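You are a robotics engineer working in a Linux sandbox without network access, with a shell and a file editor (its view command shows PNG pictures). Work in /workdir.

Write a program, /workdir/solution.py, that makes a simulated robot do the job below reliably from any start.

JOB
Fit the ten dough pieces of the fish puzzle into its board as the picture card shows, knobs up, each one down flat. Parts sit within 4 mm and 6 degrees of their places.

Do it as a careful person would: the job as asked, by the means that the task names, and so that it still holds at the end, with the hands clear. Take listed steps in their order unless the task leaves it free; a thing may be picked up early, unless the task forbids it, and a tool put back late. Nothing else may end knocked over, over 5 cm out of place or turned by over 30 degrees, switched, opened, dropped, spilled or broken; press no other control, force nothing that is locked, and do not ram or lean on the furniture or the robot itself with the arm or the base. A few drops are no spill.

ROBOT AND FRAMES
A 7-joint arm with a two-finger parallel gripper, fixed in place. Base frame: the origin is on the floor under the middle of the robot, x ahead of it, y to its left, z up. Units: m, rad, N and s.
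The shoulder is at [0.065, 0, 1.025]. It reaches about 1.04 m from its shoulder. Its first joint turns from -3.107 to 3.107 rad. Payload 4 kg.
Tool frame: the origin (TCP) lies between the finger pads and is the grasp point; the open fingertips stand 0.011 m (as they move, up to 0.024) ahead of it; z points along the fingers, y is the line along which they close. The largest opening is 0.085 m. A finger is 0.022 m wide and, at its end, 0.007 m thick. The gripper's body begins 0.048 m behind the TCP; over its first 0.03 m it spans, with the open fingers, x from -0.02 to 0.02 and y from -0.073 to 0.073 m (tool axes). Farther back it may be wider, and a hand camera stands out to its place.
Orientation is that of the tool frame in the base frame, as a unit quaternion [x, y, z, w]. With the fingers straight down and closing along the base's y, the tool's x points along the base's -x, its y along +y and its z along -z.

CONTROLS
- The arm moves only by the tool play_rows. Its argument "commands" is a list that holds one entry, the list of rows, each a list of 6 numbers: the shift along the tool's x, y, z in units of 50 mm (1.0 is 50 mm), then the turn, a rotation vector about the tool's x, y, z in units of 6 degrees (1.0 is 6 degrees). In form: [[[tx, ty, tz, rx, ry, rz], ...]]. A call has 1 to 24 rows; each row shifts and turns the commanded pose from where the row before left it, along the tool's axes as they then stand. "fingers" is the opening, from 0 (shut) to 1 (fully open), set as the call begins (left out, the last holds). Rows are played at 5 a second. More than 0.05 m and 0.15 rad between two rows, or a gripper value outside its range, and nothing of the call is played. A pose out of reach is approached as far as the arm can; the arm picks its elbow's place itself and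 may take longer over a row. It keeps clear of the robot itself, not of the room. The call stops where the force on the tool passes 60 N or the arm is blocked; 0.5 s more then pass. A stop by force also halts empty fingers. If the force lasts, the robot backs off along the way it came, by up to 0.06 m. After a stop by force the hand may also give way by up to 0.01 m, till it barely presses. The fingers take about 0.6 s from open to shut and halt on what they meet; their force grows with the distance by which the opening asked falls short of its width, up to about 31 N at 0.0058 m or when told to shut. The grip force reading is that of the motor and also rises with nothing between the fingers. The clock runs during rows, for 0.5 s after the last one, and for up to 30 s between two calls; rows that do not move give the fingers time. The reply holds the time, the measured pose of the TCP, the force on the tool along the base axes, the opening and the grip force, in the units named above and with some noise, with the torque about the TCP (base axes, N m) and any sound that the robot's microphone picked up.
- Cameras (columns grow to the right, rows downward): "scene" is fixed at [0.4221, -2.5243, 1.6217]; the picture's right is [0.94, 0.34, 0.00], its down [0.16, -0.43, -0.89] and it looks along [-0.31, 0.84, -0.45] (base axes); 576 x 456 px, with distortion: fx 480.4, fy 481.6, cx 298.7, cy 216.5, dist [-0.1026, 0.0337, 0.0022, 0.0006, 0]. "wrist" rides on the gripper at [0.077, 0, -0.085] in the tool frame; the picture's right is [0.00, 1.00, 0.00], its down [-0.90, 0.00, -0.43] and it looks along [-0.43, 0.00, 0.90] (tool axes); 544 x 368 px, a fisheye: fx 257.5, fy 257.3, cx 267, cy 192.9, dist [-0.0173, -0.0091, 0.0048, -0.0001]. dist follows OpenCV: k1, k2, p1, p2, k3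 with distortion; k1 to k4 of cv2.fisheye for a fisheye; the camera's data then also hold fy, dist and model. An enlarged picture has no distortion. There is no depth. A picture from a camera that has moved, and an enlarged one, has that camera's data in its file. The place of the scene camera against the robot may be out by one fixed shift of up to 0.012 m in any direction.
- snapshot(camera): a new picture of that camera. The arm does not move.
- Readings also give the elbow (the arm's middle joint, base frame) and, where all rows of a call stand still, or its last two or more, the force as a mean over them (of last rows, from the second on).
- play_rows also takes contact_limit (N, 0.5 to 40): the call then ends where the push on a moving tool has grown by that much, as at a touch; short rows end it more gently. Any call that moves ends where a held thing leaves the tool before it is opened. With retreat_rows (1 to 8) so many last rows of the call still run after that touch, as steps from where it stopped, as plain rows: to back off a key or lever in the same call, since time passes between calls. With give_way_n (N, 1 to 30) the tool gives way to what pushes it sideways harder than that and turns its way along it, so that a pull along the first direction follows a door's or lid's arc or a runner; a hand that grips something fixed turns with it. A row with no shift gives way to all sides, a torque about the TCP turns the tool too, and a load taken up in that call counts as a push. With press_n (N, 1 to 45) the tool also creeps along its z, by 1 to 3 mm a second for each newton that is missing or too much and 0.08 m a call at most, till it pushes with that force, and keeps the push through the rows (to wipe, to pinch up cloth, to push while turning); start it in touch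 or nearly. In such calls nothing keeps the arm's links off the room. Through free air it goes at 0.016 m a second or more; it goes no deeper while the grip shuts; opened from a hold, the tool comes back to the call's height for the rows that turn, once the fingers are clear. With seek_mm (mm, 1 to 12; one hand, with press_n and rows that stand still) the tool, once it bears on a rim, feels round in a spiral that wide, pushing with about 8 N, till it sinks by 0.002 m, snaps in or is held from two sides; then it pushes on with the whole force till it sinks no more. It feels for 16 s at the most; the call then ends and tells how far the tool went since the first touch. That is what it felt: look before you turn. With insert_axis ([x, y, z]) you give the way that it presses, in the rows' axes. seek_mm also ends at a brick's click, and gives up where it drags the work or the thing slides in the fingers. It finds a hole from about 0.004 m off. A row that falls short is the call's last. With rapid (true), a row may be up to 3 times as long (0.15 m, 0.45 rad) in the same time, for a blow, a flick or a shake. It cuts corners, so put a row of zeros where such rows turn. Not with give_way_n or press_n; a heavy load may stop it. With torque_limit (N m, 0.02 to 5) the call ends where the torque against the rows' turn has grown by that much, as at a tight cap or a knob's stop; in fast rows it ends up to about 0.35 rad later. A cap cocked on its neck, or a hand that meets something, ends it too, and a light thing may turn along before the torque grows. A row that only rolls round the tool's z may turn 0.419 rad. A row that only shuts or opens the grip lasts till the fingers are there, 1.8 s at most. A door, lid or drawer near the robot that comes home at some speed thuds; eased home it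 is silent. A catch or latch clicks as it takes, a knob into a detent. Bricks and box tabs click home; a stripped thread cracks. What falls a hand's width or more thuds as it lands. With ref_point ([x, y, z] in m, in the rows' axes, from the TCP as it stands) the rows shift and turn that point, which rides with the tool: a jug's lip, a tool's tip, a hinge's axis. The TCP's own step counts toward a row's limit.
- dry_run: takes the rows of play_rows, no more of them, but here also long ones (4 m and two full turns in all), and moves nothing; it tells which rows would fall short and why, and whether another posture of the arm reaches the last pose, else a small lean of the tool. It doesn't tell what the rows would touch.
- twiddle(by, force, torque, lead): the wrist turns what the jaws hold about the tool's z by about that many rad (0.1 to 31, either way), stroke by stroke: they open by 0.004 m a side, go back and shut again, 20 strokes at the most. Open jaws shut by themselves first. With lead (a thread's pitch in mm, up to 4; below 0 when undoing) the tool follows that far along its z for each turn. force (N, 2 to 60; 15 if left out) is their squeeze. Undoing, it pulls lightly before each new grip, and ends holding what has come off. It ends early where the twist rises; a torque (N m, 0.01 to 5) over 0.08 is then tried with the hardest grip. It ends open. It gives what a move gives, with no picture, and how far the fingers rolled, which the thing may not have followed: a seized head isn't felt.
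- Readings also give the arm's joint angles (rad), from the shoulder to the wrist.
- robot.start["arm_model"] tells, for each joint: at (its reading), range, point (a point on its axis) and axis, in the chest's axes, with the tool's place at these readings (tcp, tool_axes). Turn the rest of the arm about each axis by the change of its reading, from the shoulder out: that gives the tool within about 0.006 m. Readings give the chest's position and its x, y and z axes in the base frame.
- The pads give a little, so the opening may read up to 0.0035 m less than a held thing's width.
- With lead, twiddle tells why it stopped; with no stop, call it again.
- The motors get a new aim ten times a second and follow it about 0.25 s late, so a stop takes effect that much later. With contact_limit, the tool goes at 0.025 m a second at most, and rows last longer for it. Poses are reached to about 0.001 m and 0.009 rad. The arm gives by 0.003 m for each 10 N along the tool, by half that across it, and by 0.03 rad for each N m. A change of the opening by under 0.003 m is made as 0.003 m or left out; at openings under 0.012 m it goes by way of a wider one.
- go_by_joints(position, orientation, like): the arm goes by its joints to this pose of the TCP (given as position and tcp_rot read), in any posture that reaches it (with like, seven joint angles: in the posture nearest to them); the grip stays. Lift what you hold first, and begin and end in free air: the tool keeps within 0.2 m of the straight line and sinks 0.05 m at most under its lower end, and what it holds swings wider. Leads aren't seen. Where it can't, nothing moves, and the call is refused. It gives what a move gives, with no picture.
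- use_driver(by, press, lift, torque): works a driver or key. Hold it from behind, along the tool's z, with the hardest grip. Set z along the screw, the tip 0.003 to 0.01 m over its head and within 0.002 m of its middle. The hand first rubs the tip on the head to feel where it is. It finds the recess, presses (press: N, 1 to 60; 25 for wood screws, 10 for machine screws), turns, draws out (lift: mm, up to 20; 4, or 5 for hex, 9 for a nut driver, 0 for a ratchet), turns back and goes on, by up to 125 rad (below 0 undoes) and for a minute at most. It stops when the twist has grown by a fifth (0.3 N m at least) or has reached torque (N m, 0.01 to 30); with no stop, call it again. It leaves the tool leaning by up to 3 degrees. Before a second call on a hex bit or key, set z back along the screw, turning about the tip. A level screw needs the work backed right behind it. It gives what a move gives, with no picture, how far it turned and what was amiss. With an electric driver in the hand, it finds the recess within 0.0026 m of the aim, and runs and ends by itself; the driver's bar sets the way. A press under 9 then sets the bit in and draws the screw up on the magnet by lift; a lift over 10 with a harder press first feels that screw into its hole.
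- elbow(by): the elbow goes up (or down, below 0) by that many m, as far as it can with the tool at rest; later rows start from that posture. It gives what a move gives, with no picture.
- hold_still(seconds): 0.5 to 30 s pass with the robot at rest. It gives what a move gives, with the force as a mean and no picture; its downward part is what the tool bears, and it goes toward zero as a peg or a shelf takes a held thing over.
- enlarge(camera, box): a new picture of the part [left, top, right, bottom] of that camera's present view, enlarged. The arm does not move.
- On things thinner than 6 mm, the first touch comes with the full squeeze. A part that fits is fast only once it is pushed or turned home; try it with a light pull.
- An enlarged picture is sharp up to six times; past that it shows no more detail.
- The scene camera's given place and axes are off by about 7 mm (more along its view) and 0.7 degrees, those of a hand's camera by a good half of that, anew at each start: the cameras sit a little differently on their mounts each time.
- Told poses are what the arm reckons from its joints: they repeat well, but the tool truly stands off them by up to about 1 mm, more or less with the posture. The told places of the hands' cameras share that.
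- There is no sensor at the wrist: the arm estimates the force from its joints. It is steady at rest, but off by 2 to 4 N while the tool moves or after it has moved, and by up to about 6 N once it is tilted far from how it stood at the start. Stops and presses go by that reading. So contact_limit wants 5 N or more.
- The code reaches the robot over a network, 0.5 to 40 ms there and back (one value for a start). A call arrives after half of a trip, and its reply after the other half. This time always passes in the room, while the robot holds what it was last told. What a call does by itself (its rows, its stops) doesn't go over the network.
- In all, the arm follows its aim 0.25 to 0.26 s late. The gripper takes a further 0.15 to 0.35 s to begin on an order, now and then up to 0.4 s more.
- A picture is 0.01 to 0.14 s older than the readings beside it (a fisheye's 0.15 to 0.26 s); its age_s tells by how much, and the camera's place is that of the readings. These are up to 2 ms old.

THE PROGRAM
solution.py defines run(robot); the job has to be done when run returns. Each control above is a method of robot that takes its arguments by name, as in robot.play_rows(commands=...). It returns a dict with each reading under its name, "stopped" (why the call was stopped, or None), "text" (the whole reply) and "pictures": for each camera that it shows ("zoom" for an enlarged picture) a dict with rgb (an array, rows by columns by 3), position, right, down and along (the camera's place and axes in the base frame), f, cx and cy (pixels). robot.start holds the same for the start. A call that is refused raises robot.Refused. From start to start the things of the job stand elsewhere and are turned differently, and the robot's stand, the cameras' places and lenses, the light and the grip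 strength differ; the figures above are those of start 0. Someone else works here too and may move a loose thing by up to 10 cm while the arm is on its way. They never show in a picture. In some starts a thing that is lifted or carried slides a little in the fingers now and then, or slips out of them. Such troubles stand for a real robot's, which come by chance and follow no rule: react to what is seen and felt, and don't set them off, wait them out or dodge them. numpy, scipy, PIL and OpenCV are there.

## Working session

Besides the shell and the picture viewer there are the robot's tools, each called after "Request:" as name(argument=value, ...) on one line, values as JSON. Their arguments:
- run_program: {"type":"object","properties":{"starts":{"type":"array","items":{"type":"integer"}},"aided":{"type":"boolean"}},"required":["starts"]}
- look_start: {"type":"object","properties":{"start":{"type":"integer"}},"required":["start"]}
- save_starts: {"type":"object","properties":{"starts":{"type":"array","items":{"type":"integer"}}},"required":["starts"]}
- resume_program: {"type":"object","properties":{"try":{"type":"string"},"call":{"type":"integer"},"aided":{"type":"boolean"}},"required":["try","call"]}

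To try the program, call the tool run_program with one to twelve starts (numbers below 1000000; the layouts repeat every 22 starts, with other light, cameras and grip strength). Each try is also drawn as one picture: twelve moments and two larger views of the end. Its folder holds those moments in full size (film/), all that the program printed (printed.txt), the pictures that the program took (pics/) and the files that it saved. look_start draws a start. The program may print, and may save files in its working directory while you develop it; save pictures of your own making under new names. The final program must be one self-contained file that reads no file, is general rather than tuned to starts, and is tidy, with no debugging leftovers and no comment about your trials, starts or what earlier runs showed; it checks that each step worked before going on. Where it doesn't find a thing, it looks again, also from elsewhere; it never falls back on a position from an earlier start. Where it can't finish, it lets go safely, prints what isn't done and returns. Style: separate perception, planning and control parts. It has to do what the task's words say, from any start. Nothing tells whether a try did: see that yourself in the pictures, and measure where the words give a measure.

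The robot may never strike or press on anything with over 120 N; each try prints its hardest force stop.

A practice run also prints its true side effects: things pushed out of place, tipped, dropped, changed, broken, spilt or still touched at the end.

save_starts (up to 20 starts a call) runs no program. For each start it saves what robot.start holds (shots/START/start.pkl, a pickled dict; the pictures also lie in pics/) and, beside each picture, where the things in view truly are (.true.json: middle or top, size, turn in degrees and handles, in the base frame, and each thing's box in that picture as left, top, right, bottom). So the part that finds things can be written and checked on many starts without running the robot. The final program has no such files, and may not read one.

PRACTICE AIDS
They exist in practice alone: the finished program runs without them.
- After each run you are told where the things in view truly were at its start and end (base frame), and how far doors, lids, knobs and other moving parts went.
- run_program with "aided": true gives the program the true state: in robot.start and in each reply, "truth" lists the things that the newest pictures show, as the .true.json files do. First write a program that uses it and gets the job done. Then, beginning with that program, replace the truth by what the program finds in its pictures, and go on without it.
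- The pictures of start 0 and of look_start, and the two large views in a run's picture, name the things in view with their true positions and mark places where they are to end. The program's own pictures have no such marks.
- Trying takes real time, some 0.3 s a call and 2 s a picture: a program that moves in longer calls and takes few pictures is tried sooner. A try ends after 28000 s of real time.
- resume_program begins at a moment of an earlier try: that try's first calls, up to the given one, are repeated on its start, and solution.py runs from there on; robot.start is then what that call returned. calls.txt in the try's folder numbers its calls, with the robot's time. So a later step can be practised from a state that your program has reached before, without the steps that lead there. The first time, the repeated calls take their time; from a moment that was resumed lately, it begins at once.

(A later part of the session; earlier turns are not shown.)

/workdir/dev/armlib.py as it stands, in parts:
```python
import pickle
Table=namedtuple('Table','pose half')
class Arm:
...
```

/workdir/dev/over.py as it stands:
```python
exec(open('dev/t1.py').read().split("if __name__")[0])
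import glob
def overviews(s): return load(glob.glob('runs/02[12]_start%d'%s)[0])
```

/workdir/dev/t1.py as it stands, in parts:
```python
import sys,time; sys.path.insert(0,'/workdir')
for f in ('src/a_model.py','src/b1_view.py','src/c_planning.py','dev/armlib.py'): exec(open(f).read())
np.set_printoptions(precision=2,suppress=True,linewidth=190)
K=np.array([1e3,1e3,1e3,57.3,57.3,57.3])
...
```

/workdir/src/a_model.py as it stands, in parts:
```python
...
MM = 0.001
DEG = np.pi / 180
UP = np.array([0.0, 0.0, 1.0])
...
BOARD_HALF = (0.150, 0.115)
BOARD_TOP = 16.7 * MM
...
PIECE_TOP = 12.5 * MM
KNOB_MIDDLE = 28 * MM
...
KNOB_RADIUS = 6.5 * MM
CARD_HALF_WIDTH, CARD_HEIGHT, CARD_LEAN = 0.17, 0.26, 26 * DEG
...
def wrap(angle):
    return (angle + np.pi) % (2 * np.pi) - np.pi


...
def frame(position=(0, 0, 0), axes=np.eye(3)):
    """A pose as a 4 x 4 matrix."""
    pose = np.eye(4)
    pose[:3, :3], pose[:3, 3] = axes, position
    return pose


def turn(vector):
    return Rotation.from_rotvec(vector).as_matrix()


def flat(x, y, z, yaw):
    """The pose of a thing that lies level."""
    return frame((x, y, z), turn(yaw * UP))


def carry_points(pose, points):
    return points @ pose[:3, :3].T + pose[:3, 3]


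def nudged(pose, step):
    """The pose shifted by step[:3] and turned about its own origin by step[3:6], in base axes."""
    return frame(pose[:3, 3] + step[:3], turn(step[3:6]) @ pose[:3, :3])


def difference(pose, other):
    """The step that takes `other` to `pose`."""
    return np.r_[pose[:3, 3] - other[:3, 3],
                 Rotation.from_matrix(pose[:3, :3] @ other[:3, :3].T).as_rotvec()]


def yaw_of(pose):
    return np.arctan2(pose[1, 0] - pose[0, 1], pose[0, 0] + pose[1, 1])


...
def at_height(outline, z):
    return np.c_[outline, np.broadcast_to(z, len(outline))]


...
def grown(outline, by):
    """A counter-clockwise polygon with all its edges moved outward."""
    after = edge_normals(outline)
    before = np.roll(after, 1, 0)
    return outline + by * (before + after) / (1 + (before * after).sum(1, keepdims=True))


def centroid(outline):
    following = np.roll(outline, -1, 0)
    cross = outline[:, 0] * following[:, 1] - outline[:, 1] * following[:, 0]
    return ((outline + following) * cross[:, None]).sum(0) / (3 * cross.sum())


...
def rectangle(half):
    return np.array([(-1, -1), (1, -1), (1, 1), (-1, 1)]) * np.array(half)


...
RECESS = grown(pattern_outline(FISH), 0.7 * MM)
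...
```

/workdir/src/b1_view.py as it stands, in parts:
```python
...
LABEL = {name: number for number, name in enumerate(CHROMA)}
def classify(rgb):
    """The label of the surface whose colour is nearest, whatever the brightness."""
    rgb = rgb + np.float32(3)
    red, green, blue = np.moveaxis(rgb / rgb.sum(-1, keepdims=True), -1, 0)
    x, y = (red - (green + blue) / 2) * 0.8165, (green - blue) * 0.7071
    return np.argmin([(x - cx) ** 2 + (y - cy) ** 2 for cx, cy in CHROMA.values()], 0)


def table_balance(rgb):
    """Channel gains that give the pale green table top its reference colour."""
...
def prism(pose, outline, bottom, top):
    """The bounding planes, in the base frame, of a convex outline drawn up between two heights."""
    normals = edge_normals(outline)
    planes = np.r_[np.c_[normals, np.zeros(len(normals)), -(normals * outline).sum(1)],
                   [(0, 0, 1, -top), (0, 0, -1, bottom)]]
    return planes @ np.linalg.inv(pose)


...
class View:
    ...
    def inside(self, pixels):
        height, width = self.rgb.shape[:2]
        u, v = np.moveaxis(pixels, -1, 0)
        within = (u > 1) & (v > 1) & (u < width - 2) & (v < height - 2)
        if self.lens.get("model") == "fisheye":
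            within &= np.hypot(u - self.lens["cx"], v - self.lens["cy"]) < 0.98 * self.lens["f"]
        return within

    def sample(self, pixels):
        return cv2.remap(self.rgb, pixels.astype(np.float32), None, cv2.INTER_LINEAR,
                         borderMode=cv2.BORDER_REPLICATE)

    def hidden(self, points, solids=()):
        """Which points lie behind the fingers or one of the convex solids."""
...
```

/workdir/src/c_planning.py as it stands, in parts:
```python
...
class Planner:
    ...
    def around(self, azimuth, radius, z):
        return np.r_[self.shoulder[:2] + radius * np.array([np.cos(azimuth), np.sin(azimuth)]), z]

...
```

View /workdir/pics/m.png

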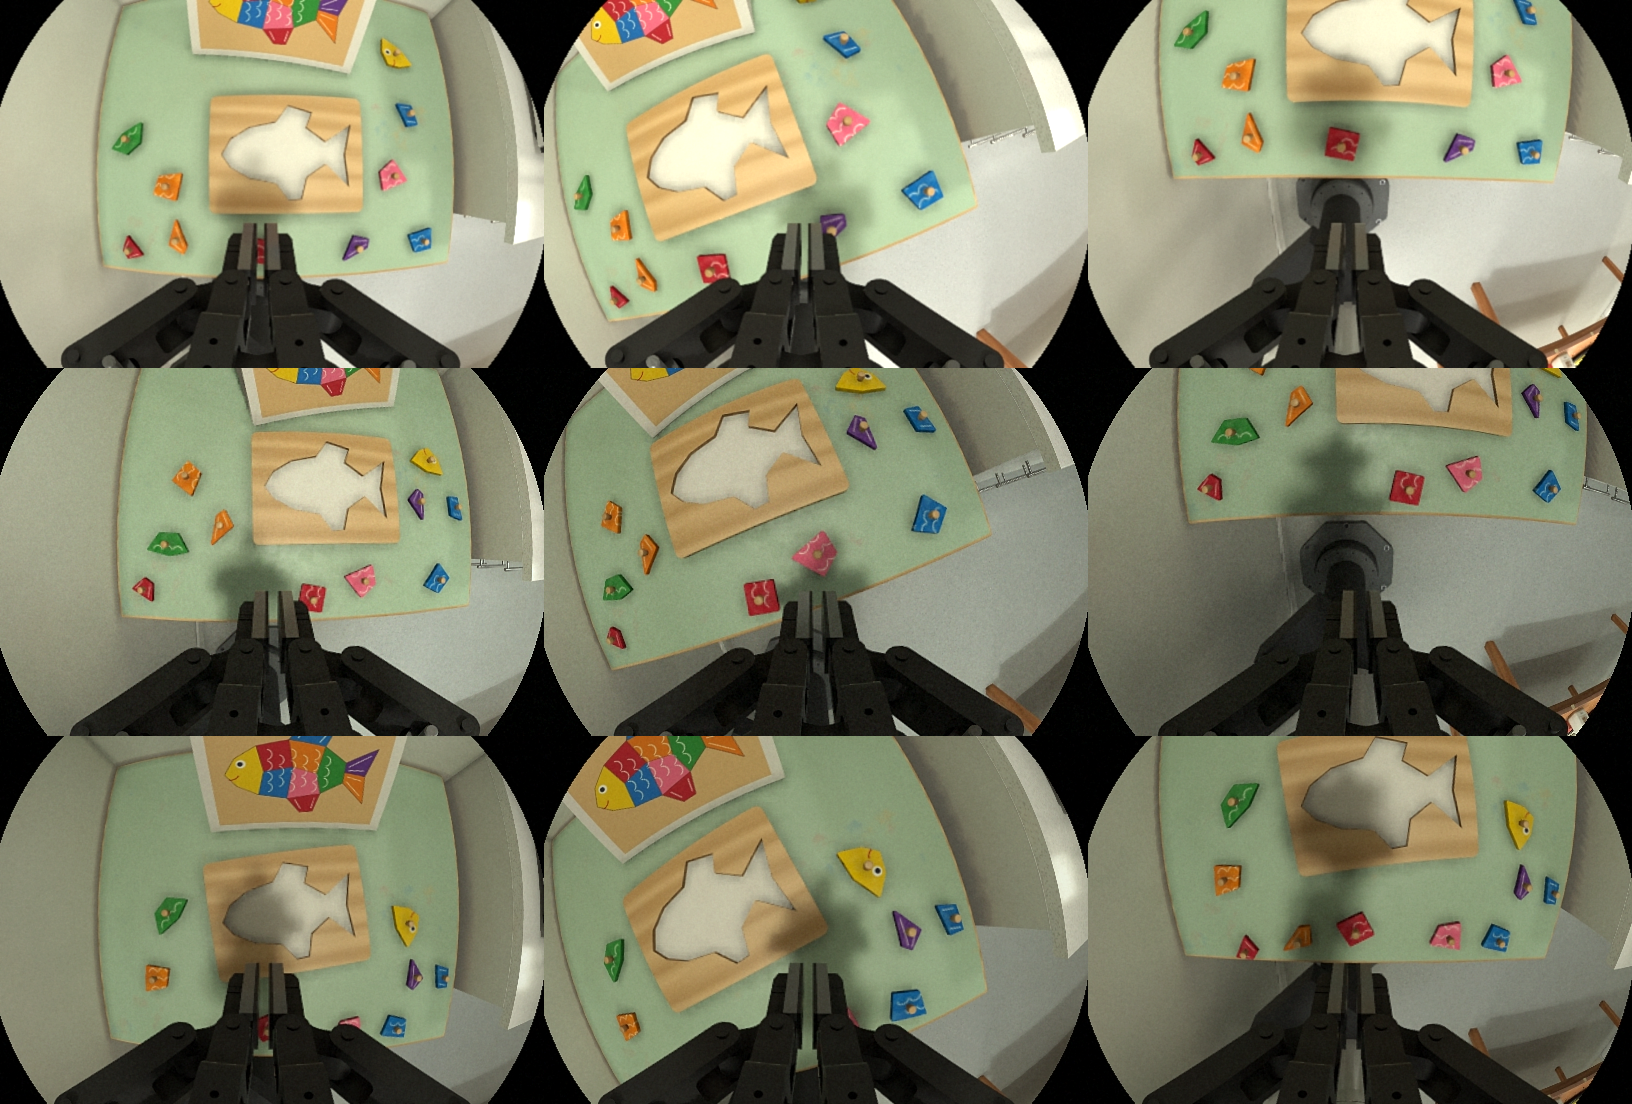

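```bash
cd /workdir; cat > src/b2_chart.py <<'EOF'


class Chart:
    """The colour labels of one or more views, laid out on a square of a level plane; -1 is unseen."""

    def __init__(self, views, centre, half, cell, solids=()):
        self.cell = cell
        steps = np.arange(-half, half + cell / 2, cell)
        x, y = np.meshgrid(centre[0] + steps, centre[1] + steps)
        self.points = np.stack([x, y, np.full_like(x, centre[2])], -1)
        self.labels = np.full(x.shape, -1)
        for view in views:
            pixels = view.pixels(self.points)
            fresh = view.inside(pixels) & (self.labels < 0)
            fresh[fresh] = ~view.hidden(self.points[fresh], solids)
            self.labels[fresh] = classify(cv2.GaussianBlur(view.sample(pixels), (0, 0), 0.7))[fresh]

    def patches(self, colour, least_area, bridge):
        """The points of each connected patch of a colour, largest first.

        Gaps of up to `bridge` cells are closed; if that is negative, such necks are cut.
        """
        mask = cv2.morphologyEx(np.uint8(self.labels == LABEL[colour]),
                                cv2.MORPH_CLOSE if bridge > 0 else cv2.MORPH_OPEN, np.ones((abs(bridge),) * 2))
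        _, numbers, stats, _ = cv2.connectedComponentsWithStats(mask, connectivity=4)
        areas = stats[1:, cv2.CC_STAT_AREA] * self.cell ** 2
        return [self.points[numbers == k + 1] for k in np.argsort(-areas) if areas[k] > least_area]

    def match(self, stencil, yaw):
        """The score (-1 to 1) and the pose of the place where a stencil fits best.

        The stencil lists, for each colour, polygons painted one over the other with
        1 (is that colour), -1 (is not) or 0 (may be either).
        """
        rotation = turn(yaw * UP)[:2, :2]
        total, weight = 0, 0
        for colour, polygons in stencil.items():
            polygons = [(outline @ rotation.T / self.cell, sign) for outline, sign in polygons]
            half = int(max(abs(outline).max() for outline, _ in polygons)) + 1
            kernel = np.zeros((2 * half + 1,) * 2, np.float32)
            for outline, sign in polygons:
                cv2.fillPoly(kernel, [np.int32(np.round((outline + half) * 16))], sign, shift=4)
            evidence = np.float32(2 * (self.labels == LABEL[colour]) - 1 + (self.labels < 0))
            total = total + cv2.filter2D(evidence, -1, kernel, borderType=cv2.BORDER_CONSTANT)
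            weight += abs(kernel).sum()
        best = np.unravel_index(total.argmax(), total.shape)
        return Match(total[best] / weight, flat(*self.points[best], yaw))


Match = namedtuple("Match", "score pose")
Table = namedtuple("Table", "pose half")


def best_of(matches):
    return max(matches, key=lambda match: match.score, default=Match(-1.0, None))


def strip(left, right, near, far):
    return np.array([(left, near), (right, near), (right, far), (left, far)])


BOARD_STENCIL = dict(
    wood=[(rectangle(BOARD_HALF), 1), (RECESS, -1)],
    table=[(grown(rectangle(BOARD_HALF), 0.02), 1), (grown(rectangle(BOARD_HALF), 0.004), 0)])
CARD_STENCIL = dict(
    white=[(strip(-0.168, 0.168, 0.001, 0.010), 1)],
    wood=[(strip(-0.145, 0.145, 0.022, 0.032), 1)],
    table=[(strip(-0.19, 0.19, -0.012, 0.012), 1), (strip(-0.174, 0.174, -0.003, 0.02), 0)])


def find_table(views, centre, shoulder):
    """The part of the table top that is in view, with its y axis pointing away from the robot."""
    patches = Chart(views, centre, 0.8, 5 * MM).patches("table", 0.02, bridge=-5)
    if not patches:
        return None
    middle, size, angle = cv2.minAreaRect(np.float32(patches[0][:, :2]))
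    away = np.arctan2(*(middle - shoulder[:2])[::-1])
    quarters = round(wrap(away - np.pi / 2 - angle * DEG) / (np.pi / 2))
    half = np.roll(size, quarters) / 2
    return Table(flat(*middle, centre[2], angle * DEG + quarters * np.pi / 2), half)


def find_card(view, table):
    """The middle of the card's lower edge, where it stands on the table."""
    chart = Chart([view], table.pose[:3, 3], 0.5, 4 * MM)
    match = best_of(chart.match(CARD_STENCIL, yaw_of(table.pose) + yaw) for yaw in np.arange(-30, 31, 2) * DEG)
    return match.pose if match.score > 0.5 else None


def card_solid(card):
    leaning = card @ frame(axes=turn([-CARD_LEAN, 0, 0]))
    return prism(leaning, rectangle((CARD_HALF_WIDTH, 4 * MM)), 0, CARD_HEIGHT / np.cos(CARD_LEAN))


def match_board(view, centre, half, yaws, solids):
    chart = Chart([view], centre + BOARD_TOP * UP, half, 5 * MM, solids)
    match = best_of(chart.match(BOARD_STENCIL, yaw) for yaw in yaws)
    return Match(match.score, nudged(match.pose, np.r_[-BOARD_TOP * UP, 0, 0, 0]))


def match_piece(view, outline, colour, around, solids):
    """The best fitting turns of a piece that lies level near a point, best first."""
    top = around + PIECE_TOP * UP
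    chart = Chart([view], top, 0.07, 2 * MM, solids)
    parallax = (view.eye - top)[:2] / (view.eye - top)[2]
    matches = []
    for yaw in np.arange(0, 360, 5) * DEG:
        toward_eye = parallax @ turn(yaw * UP)[:2, :2]
        body = hull(outline, outline + PIECE_TOP * toward_eye)
        knob = rectangle((KNOB_RADIUS, KNOB_RADIUS))
        knob = hull(knob, knob - (KNOB_MIDDLE - PIECE_TOP) * toward_eye)
        stencil = [(grown(body, 7 * MM), -1), (grown(body, -chart.cell / 2), 1), (knob, 0)]
        score, pose = chart.match({colour: stencil}, yaw)
        matches.append(Match(score, flat(*pose[:2, 3], around[2], yaw)))
    peaks = [match for before, match, after in zip(matches[-1:] + matches, matches, matches[1:] + matches)
             if before.score <= match.score >= after.score]
    return sorted(peaks, key=lambda match: -match.score)
EOF
python - <<'EOF'
import re
s=open('/workdir/src/a_model.py').read()
s=s.replace('''def centroid(outline):''','''def hull(*outlines):
    corners = np.float32(np.concatenate(outlines) / MM)
    return cv2.approxPolyDP(cv2.convexHull(corners), 0.05, True)[:, 0] * MM


def centroid(outline):''')
open('/workdir/src/a_model.py','w').write(s)
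EOF
sed -i "s#'src/b1_view.py','src/c_planning.py'#'src/b1_view.py','src/b2_chart.py','src/c_planning.py'#" dev/t1.py
cat > dev/t6.py <<'EOF'
exec(open('dev/over.py').read())
PAL=np.array([(150,200,150),(255,255,255),(200,160,110),(255,255,0),(255,128,0),(220,0,0),(255,130,180),(0,140,0),(0,80,255),(130,0,200),(0,0,0)],np.uint8)
sh=np.array([0.065,0,1.025]); ims=[]
for s in range(22):
    L=overviews(s); G=table_balance(L[0]['pic']['rgb']); G2=table_balance(L[1]['pic']['rgb']); G=G2; vs=[view(l) for l in L]; t=time.time()
    t0=find_table(vs[:1],np.r_[vs[0].eye[:2],.73],sh); az0=np.degrees(np.arctan2(*(t0.pose[:2,3]-sh[:2])[::-1]))
    c=np.r_[vs[1].eye[:2],.73]; T=find_table(vs[1:],c,sh); C=find_card(vs[1],T); W=L[-1]['W']
    m=match_board(vs[1],T.pose[:3,3],0.5,np.arange(0,360,5)*DEG,[card_solid(C)])
    print(s,'az0 %.0f'%az0,'table',T.pose[:2,3],'%.1f'%(yaw_of(T.pose)/DEG),T.half,'card in board',(np.linalg.inv(W['board'])@C)[:2,3],'%.0f'%(yaw_of(C)/DEG),'board %.2f'%m.score,difference(m.pose,W['board'])[[0,1,5]]*K[[0,1,5]],'%.1fs'%(time.time()-t))
    ch=Chart(vs[1:],c,0.66,4*MM); im=PAL[ch.labels].copy(); px=lambda P:np.int32((P[:,:2]-ch.points[0,0,:2])/ch.cell)
    cv2.polylines(im,[px(carry_points(T.pose,at_height(rectangle(T.half),0))),px(carry_points(C,at_height(strip(-.17,.17,0,.001),0)))],True,(255,0,255),1); ims.append(im[::-1])
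ims+=[ims[0]*0]*2
cv2.imwrite('pics/m.png',np.vstack([np.hstack(ims[r:r+6]) for r in range(0,24,6)])[...,::-1])
EOF
python dev/t6.py
```

```text
0 az0 64 table [0.48 0.51] -45.0 [0.42 0.34] card in board [-0.09  0.21] -45 board 0.84 [ 1.45  5.05 -2.  ] 1.0s
1 az0 50 table [0.48 0.5 ] -44.5 [0.42 0.34] card in board [0.04 0.15] -42 board 0.85 [ 4.37 -3.25 -0.  ] 0.9s
2 az0 41 table [0.58 0.47] -45.5 [0.42 0.34] card in board [-0.04  0.2 ] -54 board 0.84 [-10.22   2.82  -0.  ] 0.8s
3 az0 50 table [0.48 0.51] -45.0 [0.43 0.35] card in board [-0.1   0.17] -45 board 0.86 [ 0.95  3.25 -2.  ] 0.9s
4 az0 45 table [0.55 0.44] -45.0 [0.41 0.34] card in board [-0.05  0.18] -49 board 0.78 [-1.15  8.15 -1.  ] 0.8s
5 az0 50 table [0.45 0.46] -45.0 [0.41 0.34] card in board [0.06 0.18] -41 board 0.77 [ 3.8 -1.3 -1. ] 0.8s
6 az0 44 table [0.51 0.46] -45.6 [0.42 0.33] card in board [0.05 0.16] -38 board 0.82 [-6.02 -1.47 -2.  ] 0.9s
7 az0 64 table [0.54 0.44] -45.0 [0.41 0.34] card in board [0.05 0.17] -45 board 0.78 [-11.55   5.85  -0.  ] 0.8s
8 az0 45 table [0.56 0.43] -45.0 [0.42 0.34] card in board [0.08 0.21] -45 board 0.82 [-2.05  0.55  3.  ] 0.8s
9 az0 51 table [0.45 0.46] -45.0 [0.42 0.34] card in board [0.03 0.17] -39 board 0.83 [ 2.35 -0.35  1.  ] 0.8s
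10 az0 41 table [0.59 0.47] -45.0 [0.42 0.34] card in board [-0.1   0.15] -41 board 0.88 [-2.95 -0.75  1.  ] 0.8s
11 az0 35 table [0.62 0.5 ] -45.0 [0.42 0.33] card in board [0.   0.17] -51 board 0.89 [-0.1 -1.8 -0. ] 0.8s
12 az0 37 table [0.65 0.46] -44.0 [0.42 0.33] card in board [0.02 0.18] -30 board 0.84 [-4.9 -0.3 -1. ] 0.8s
13 az0 39 table [0.61 0.5 ] -44.5 [0.42 0.33] card in board [0.1  0.18] -46 board 0.87 [ 0.06  2.74 -2.  ] 0.8s
14 az0 38 table [0.44 0.47] -45.0 [0.42 0.34] card in board [0.07 0.15] -43 board 0.86 [-8.   5.1 -1. ] 0.8s
15 az0 45 table [0.56 0.5 ] -45.0 [0.42 0.34] card in board [-0.08  0.15] -47 board 0.87 [ 4.  -1.7 -2. ] 0.8s
16 az0 42 table [0.52 0.39] -45.0 [0.41 0.33] card in board [-0.06  0.17] -47 board 0.71 [-2.9 -2.3 -0. ] 0.8s
17 az0 50 table [0.48 0.5 ] -45.0 [0.42 0.34] card in board [0.01 0.17] -39 board 0.84 [-3.35  2.85 -0.  ] 0.8s
18 az0 39 table [0.55 0.43] -45.0 [0.41 0.33] card in board [0.08 0.18] -51 board 0.77 [-1.1  2.1 -1. ] 0.9s
19 az0 44 table [0.55 0.43] -44.2 [0.42 0.34] card in board [-0.05  0.16] -42 board 0.89 [-4.48 -4.84 -1.  ] 0.8s
20 az0 40 table [0.62 0.44] -44.5 [0.42 0.34] card in board [0.01 0.19] -38 board 0.88 [-3.57  8.57  1.  ] 0.8s
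21 az0 54 table [0.51 0.4 ] -45.6 [0.42 0.34] card in board [0.04 0.17] -44 board 0.80 [-4.87 -0.65  1.  ] 0.8s
```

View /workdir/pics/m.png

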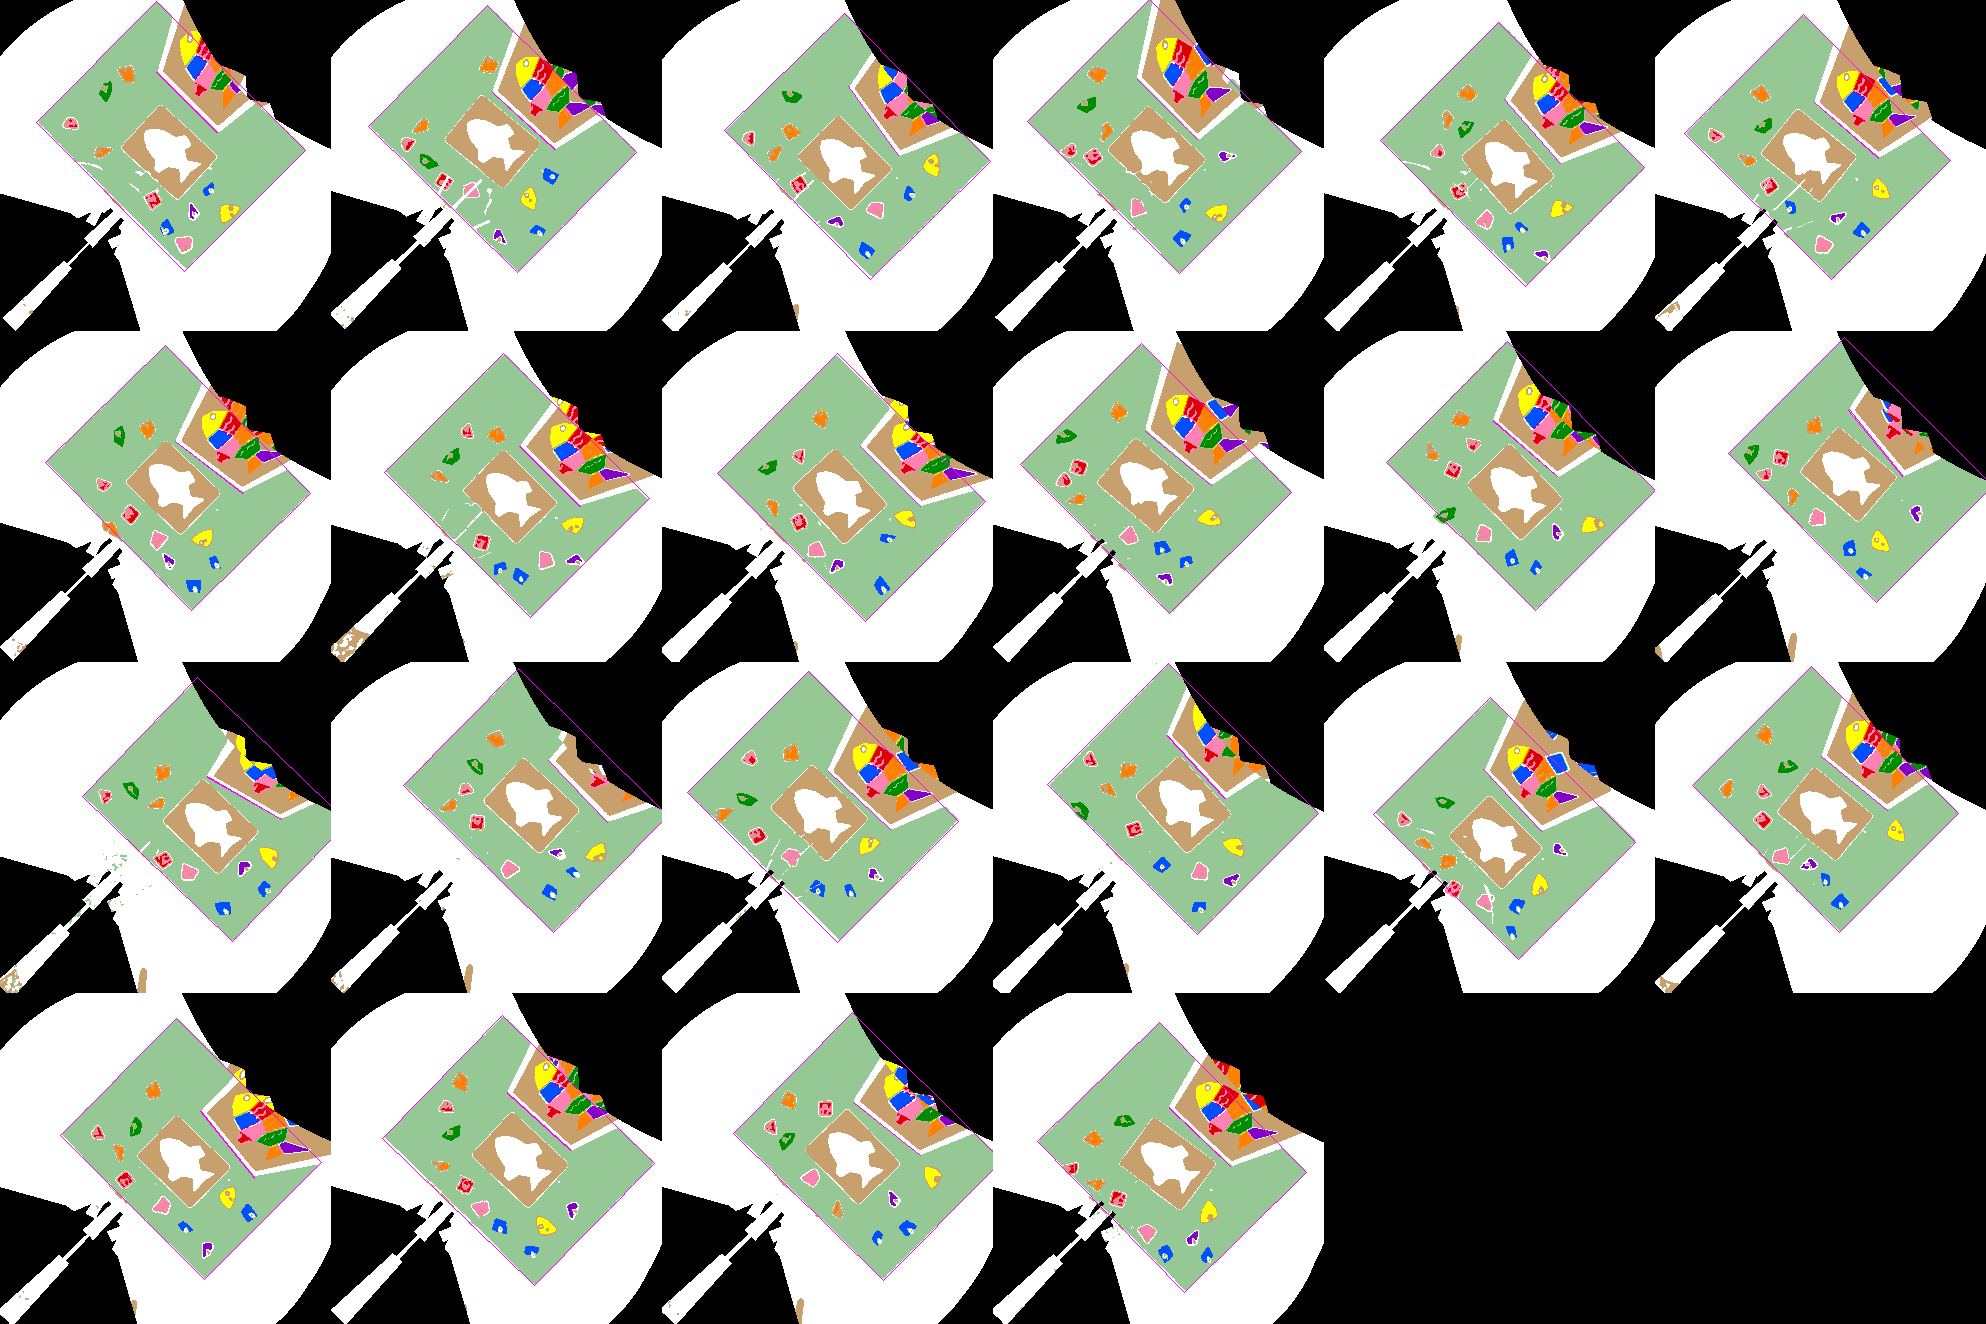

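```bash
cd /workdir; ls; ls src dev; wc -l src/* dev/*.py; cat src/a_model.py
```

```text
dev
pics
runs
shots
solution.py
src
start0
dev:
armlib.py
ba_board.py
ba_piece.py
board.pkl
cal0.pkl
card.py
col.py
col2.py
e10.py
e11.py
e2.py
e3.py
e4.py
e5.py
e6.py
e7.py
e8.py
e9.py
film.py
layout.py
lib.py
mont.py
over.py
pieces.pkl
room.py
show.py
t1.py
t2.py
t3.py
t4.py
t5.py
t6.py
vis.py

src:
a_model.py
b1_view.py
b2_chart.py
c_planning.py
  183 src/a_model.py
  233 src/b1_view.py
  117 src/b2_chart.py
  156 src/c_planning.py
   58 dev/armlib.py
   74 dev/ba_board.py
   77 dev/ba_piece.py
   16 dev/card.py
   31 dev/col.py
   36 dev/col2.py
   20 dev/e10.py
    6 dev/e11.py
   42 dev/e2.py
   34 dev/e3.py
   31 dev/e4.py
   24 dev/e5.py
   88 dev/e6.py
   25 dev/e7.py
   24 dev/e8.py
   25 dev/e9.py
    6 dev/film.py
   25 dev/layout.py
   60 dev/lib.py
   10 dev/mont.py
    3 dev/over.py
   26 dev/room.py
    5 dev/show.py
   44 dev/t1.py
   43 dev/t2.py
   25 dev/t3.py
   61 dev/t4.py
   13 dev/t5.py
   13 dev/t6.py
   11 dev/vis.py
 1645 total
"""Fit the ten knobbed dough pieces of the fish puzzle into its board.

The file has four parts: the model of the puzzle and the hand, perception
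(wrist camera only), planning, and control.  Units are m, rad and N.
"""
from collections import namedtuple

import cv2
import numpy as np
from scipy.ndimage import gaussian_filter1d
from scipy.optimize import least_squares
from scipy.spatial.transform import Rotation

# ======================================================================
# Model
# ======================================================================

MM = 0.001
DEG = np.pi / 180
UP = np.array([0.0, 0.0, 1.0])

# Corners of the cutting pattern in the board's frame (mm, head toward -x).
NODES = dict(
    nose=(-126, -2), h1=(-108, 28), h2=(-72, 50), m1=(-62, 0), h3=(-72, -48), h4=(-108, -27),
    t1=(-22, 60), c1=(-14, 8), b1=(-22, -58), t2=(36, 50), c2=(26, -4), b2=(36, -46),
    t3=(74, 22), b3=(74, -20), c3=(74, 2), tm=(112, -2), tt=(126, 58), tb=(120, -64),
    f1=(2, 94), f2=(48, 80), g1=(2, -90), g2=(26, -88))
FISH = "h4 h3 b1 g1 g2 b2 b3 tb tm tt t3 t2 f2 f1 t1 h2 h1 nose"
# The picture on the card: name, colour and corners of each piece.
PATTERN = (
    ("head", "yellow", "nose h4 h3 m1 h2 h1"),
    ("upper front", "red", "m1 c1 t1 h2"),
    ("lower front", "blue", "h3 b1 c1 m1"),
    ("upper middle", "orange", "c1 c2 t2 t1"),
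    ("lower middle", "pink", "b1 b2 c2 c1"),
    ("rear", "green", "b2 b3 t3 t2 c2"),
    ("upper tail", "purple", "c3 tm tt t3"),
    ("lower tail", "orange", "b3 tb tm c3"),
    ("top fin", "blue", "t1 t2 f2 f1"),
    ("belly fin", "red", "b1 g1 g2 b2"))

TABLE_HEIGHT = 0.73          # nominal; measured during the camera calibration
BOARD_HALF = (0.150, 0.115)
BOARD_TOP = 16.7 * MM
RECESS_FLOOR = 7.8 * MM
PIECE_TOP = 12.5 * MM
KNOB_MIDDLE = 28 * MM
KNOB_TOP = 34 * MM
KNOB_RADIUS = 6.5 * MM
CARD_HALF_WIDTH, CARD_HEIGHT, CARD_LEAN = 0.17, 0.26, 26 * DEG

FINGERTIP = 24 * MM          # ahead of the TCP when nearly shut
FINGER_HALF_WIDTH = 11 * MM
# Spheres (x, y, z, radius) in the tool frame that enclose the hand and the wrist.
HAND = np.array([
    (0, 0.045, -0.06, 0.026), (0, -0.045, -0.06, 0.026), (0, 0, -0.10, 0.047),
    (0, 0, -0.16, 0.047), (0, 0, -0.22, 0.047), (0, 0, -0.31, 0.065), (0.08, 0, -0.10, 0.03),
    (0.045, 0.02, -0.16, 0.035), (0.045, -0.02, -0.16, 0.035), (-0.035, 0, -0.12, 0.03)])


def wrap(angle):
    return (angle + np.pi) % (2 * np.pi) - np.pi


def unit(vectors):
    return vectors / (np.linalg.norm(vectors, axis=-1, keepdims=True) + 1e-12)


def frame(position=(0, 0, 0), axes=np.eye(3)):
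    """A pose as a 4 x 4 matrix."""
    pose = np.eye(4)
    pose[:3, :3], pose[:3, 3] = axes, position
    return pose


def turn(vector):
    return Rotation.from_rotvec(vector).as_matrix()


def flat(x, y, z, yaw):
    """The pose of a thing that lies level."""
    return frame((x, y, z), turn(yaw * UP))


def carry_points(pose, points):
    return points @ pose[:3, :3].T + pose[:3, 3]


def nudged(pose, step):
    """The pose shifted by step[:3] and turned about its own origin by step[3:6], in base axes."""
    return frame(pose[:3, 3] + step[:3], turn(step[3:6]) @ pose[:3, :3])


def difference(pose, other):
    """The step that takes `other` to `pose`."""
    return np.r_[pose[:3, 3] - other[:3, 3],
                 Rotation.from_matrix(pose[:3, :3] @ other[:3, :3].T).as_rotvec()]


def yaw_of(pose):
    return np.arctan2(pose[1, 0] - pose[0, 1], pose[0, 0] + pose[1, 1])


def lean_of(pose):
    return np.arccos(np.clip(pose[2, 2], -1, 1))


def at_height(outline, z):
    return np.c_[outline, np.broadcast_to(z, len(outline))]


def edge_normals(outline):
    along = unit(np.roll(outline, -1, 0) - outline)
    return np.c_[along[:, 1], -along[:, 0]]


def grown(outline, by):
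    """A counter-clockwise polygon with all its edges moved outward."""
    after = edge_normals(outline)
    before = np.roll(after, 1, 0)
    return outline + by * (before + after) / (1 + (before * after).sum(1, keepdims=True))


def hull(*outlines):
    corners = np.float32(np.concatenate(outlines) / MM)
    return cv2.approxPolyDP(cv2.convexHull(corners), 0.05, True)[:, 0] * MM


def centroid(outline):
    following = np.roll(outline, -1, 0)
    cross = outline[:, 0] * following[:, 1] - outline[:, 1] * following[:, 0]
    return ((outline + following) * cross[:, None]).sum(0) / (3 * cross.sum())


def pattern_outline(corners):
    return np.array([NODES[name] for name in corners.split()]) * MM


def rectangle(half):
    return np.array([(-1, -1), (1, -1), (1, 1), (-1, 1)]) * np.array(half)


def rim_samples(outline, margin, spacing):
    """Points along the straight parts of a polygon, and the outward normal at each."""
    points, normals = [], []
    for start, end, normal in zip(outline, np.roll(outline, -1, 0), edge_normals(outline)):
        length = np.linalg.norm(end - start)
        share = np.linspace(margin, length - margin, int((length - 2 * margin) / spacing) + 1) / length
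        points.append(start + share[:, None] * (end - start))
        normals.append(np.tile(normal, (len(share), 1)))
    return np.concatenate(points), np.concatenate(normals)


# Points along a solid's upper and lower edge, and the outward normal at each.
Rim = namedtuple("Rim", "upper lower normals")


def rim_of(outline, upper, lower, margin, spacing, side=1):
    """The rim along an outline; `upper` and `lower` are (offset, height) in mm; side -1 is a hole."""
    points, normals = rim_samples(outline, margin * MM, spacing * MM)
    edges = [at_height(points + offset * MM * normals, z * MM) for offset, z in (upper, lower)]
    return Rim(*edges, side * at_height(normals, 0))


class Piece:
    """One piece.  Its origin lies on its underside, below the knob."""

    def __init__(self, name, colour, corners):
        self.name, self.colour = f"{colour} {name}", colour
        outline = grown(pattern_outline(corners), -0.7 * MM)
        middle = centroid(outline)
        self.outline = outline - middle
        self.place = flat(*middle, RECESS_FLOOR, 0)
        self.radius = np.linalg.norm(self.outline, axis=1).max()
        self.rim = rim_of(self.outline, (-0.05, 12.0), (-0.05, 1.3), 3.5, 1.2)


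PIECES = [Piece(*entry) for entry in PATTERN]
RECESS = grown(pattern_outline(FISH), 0.7 * MM)
BOARD_RIM = Rim(*map(np.concatenate, zip(
    rim_of(RECESS, (0, 16.2), (-0.7, 7.9), 4, 2, side=-1),
    rim_of(rectangle(BOARD_HALF), (-0.15, 16.7), (0, 0), 20, 4))))
```

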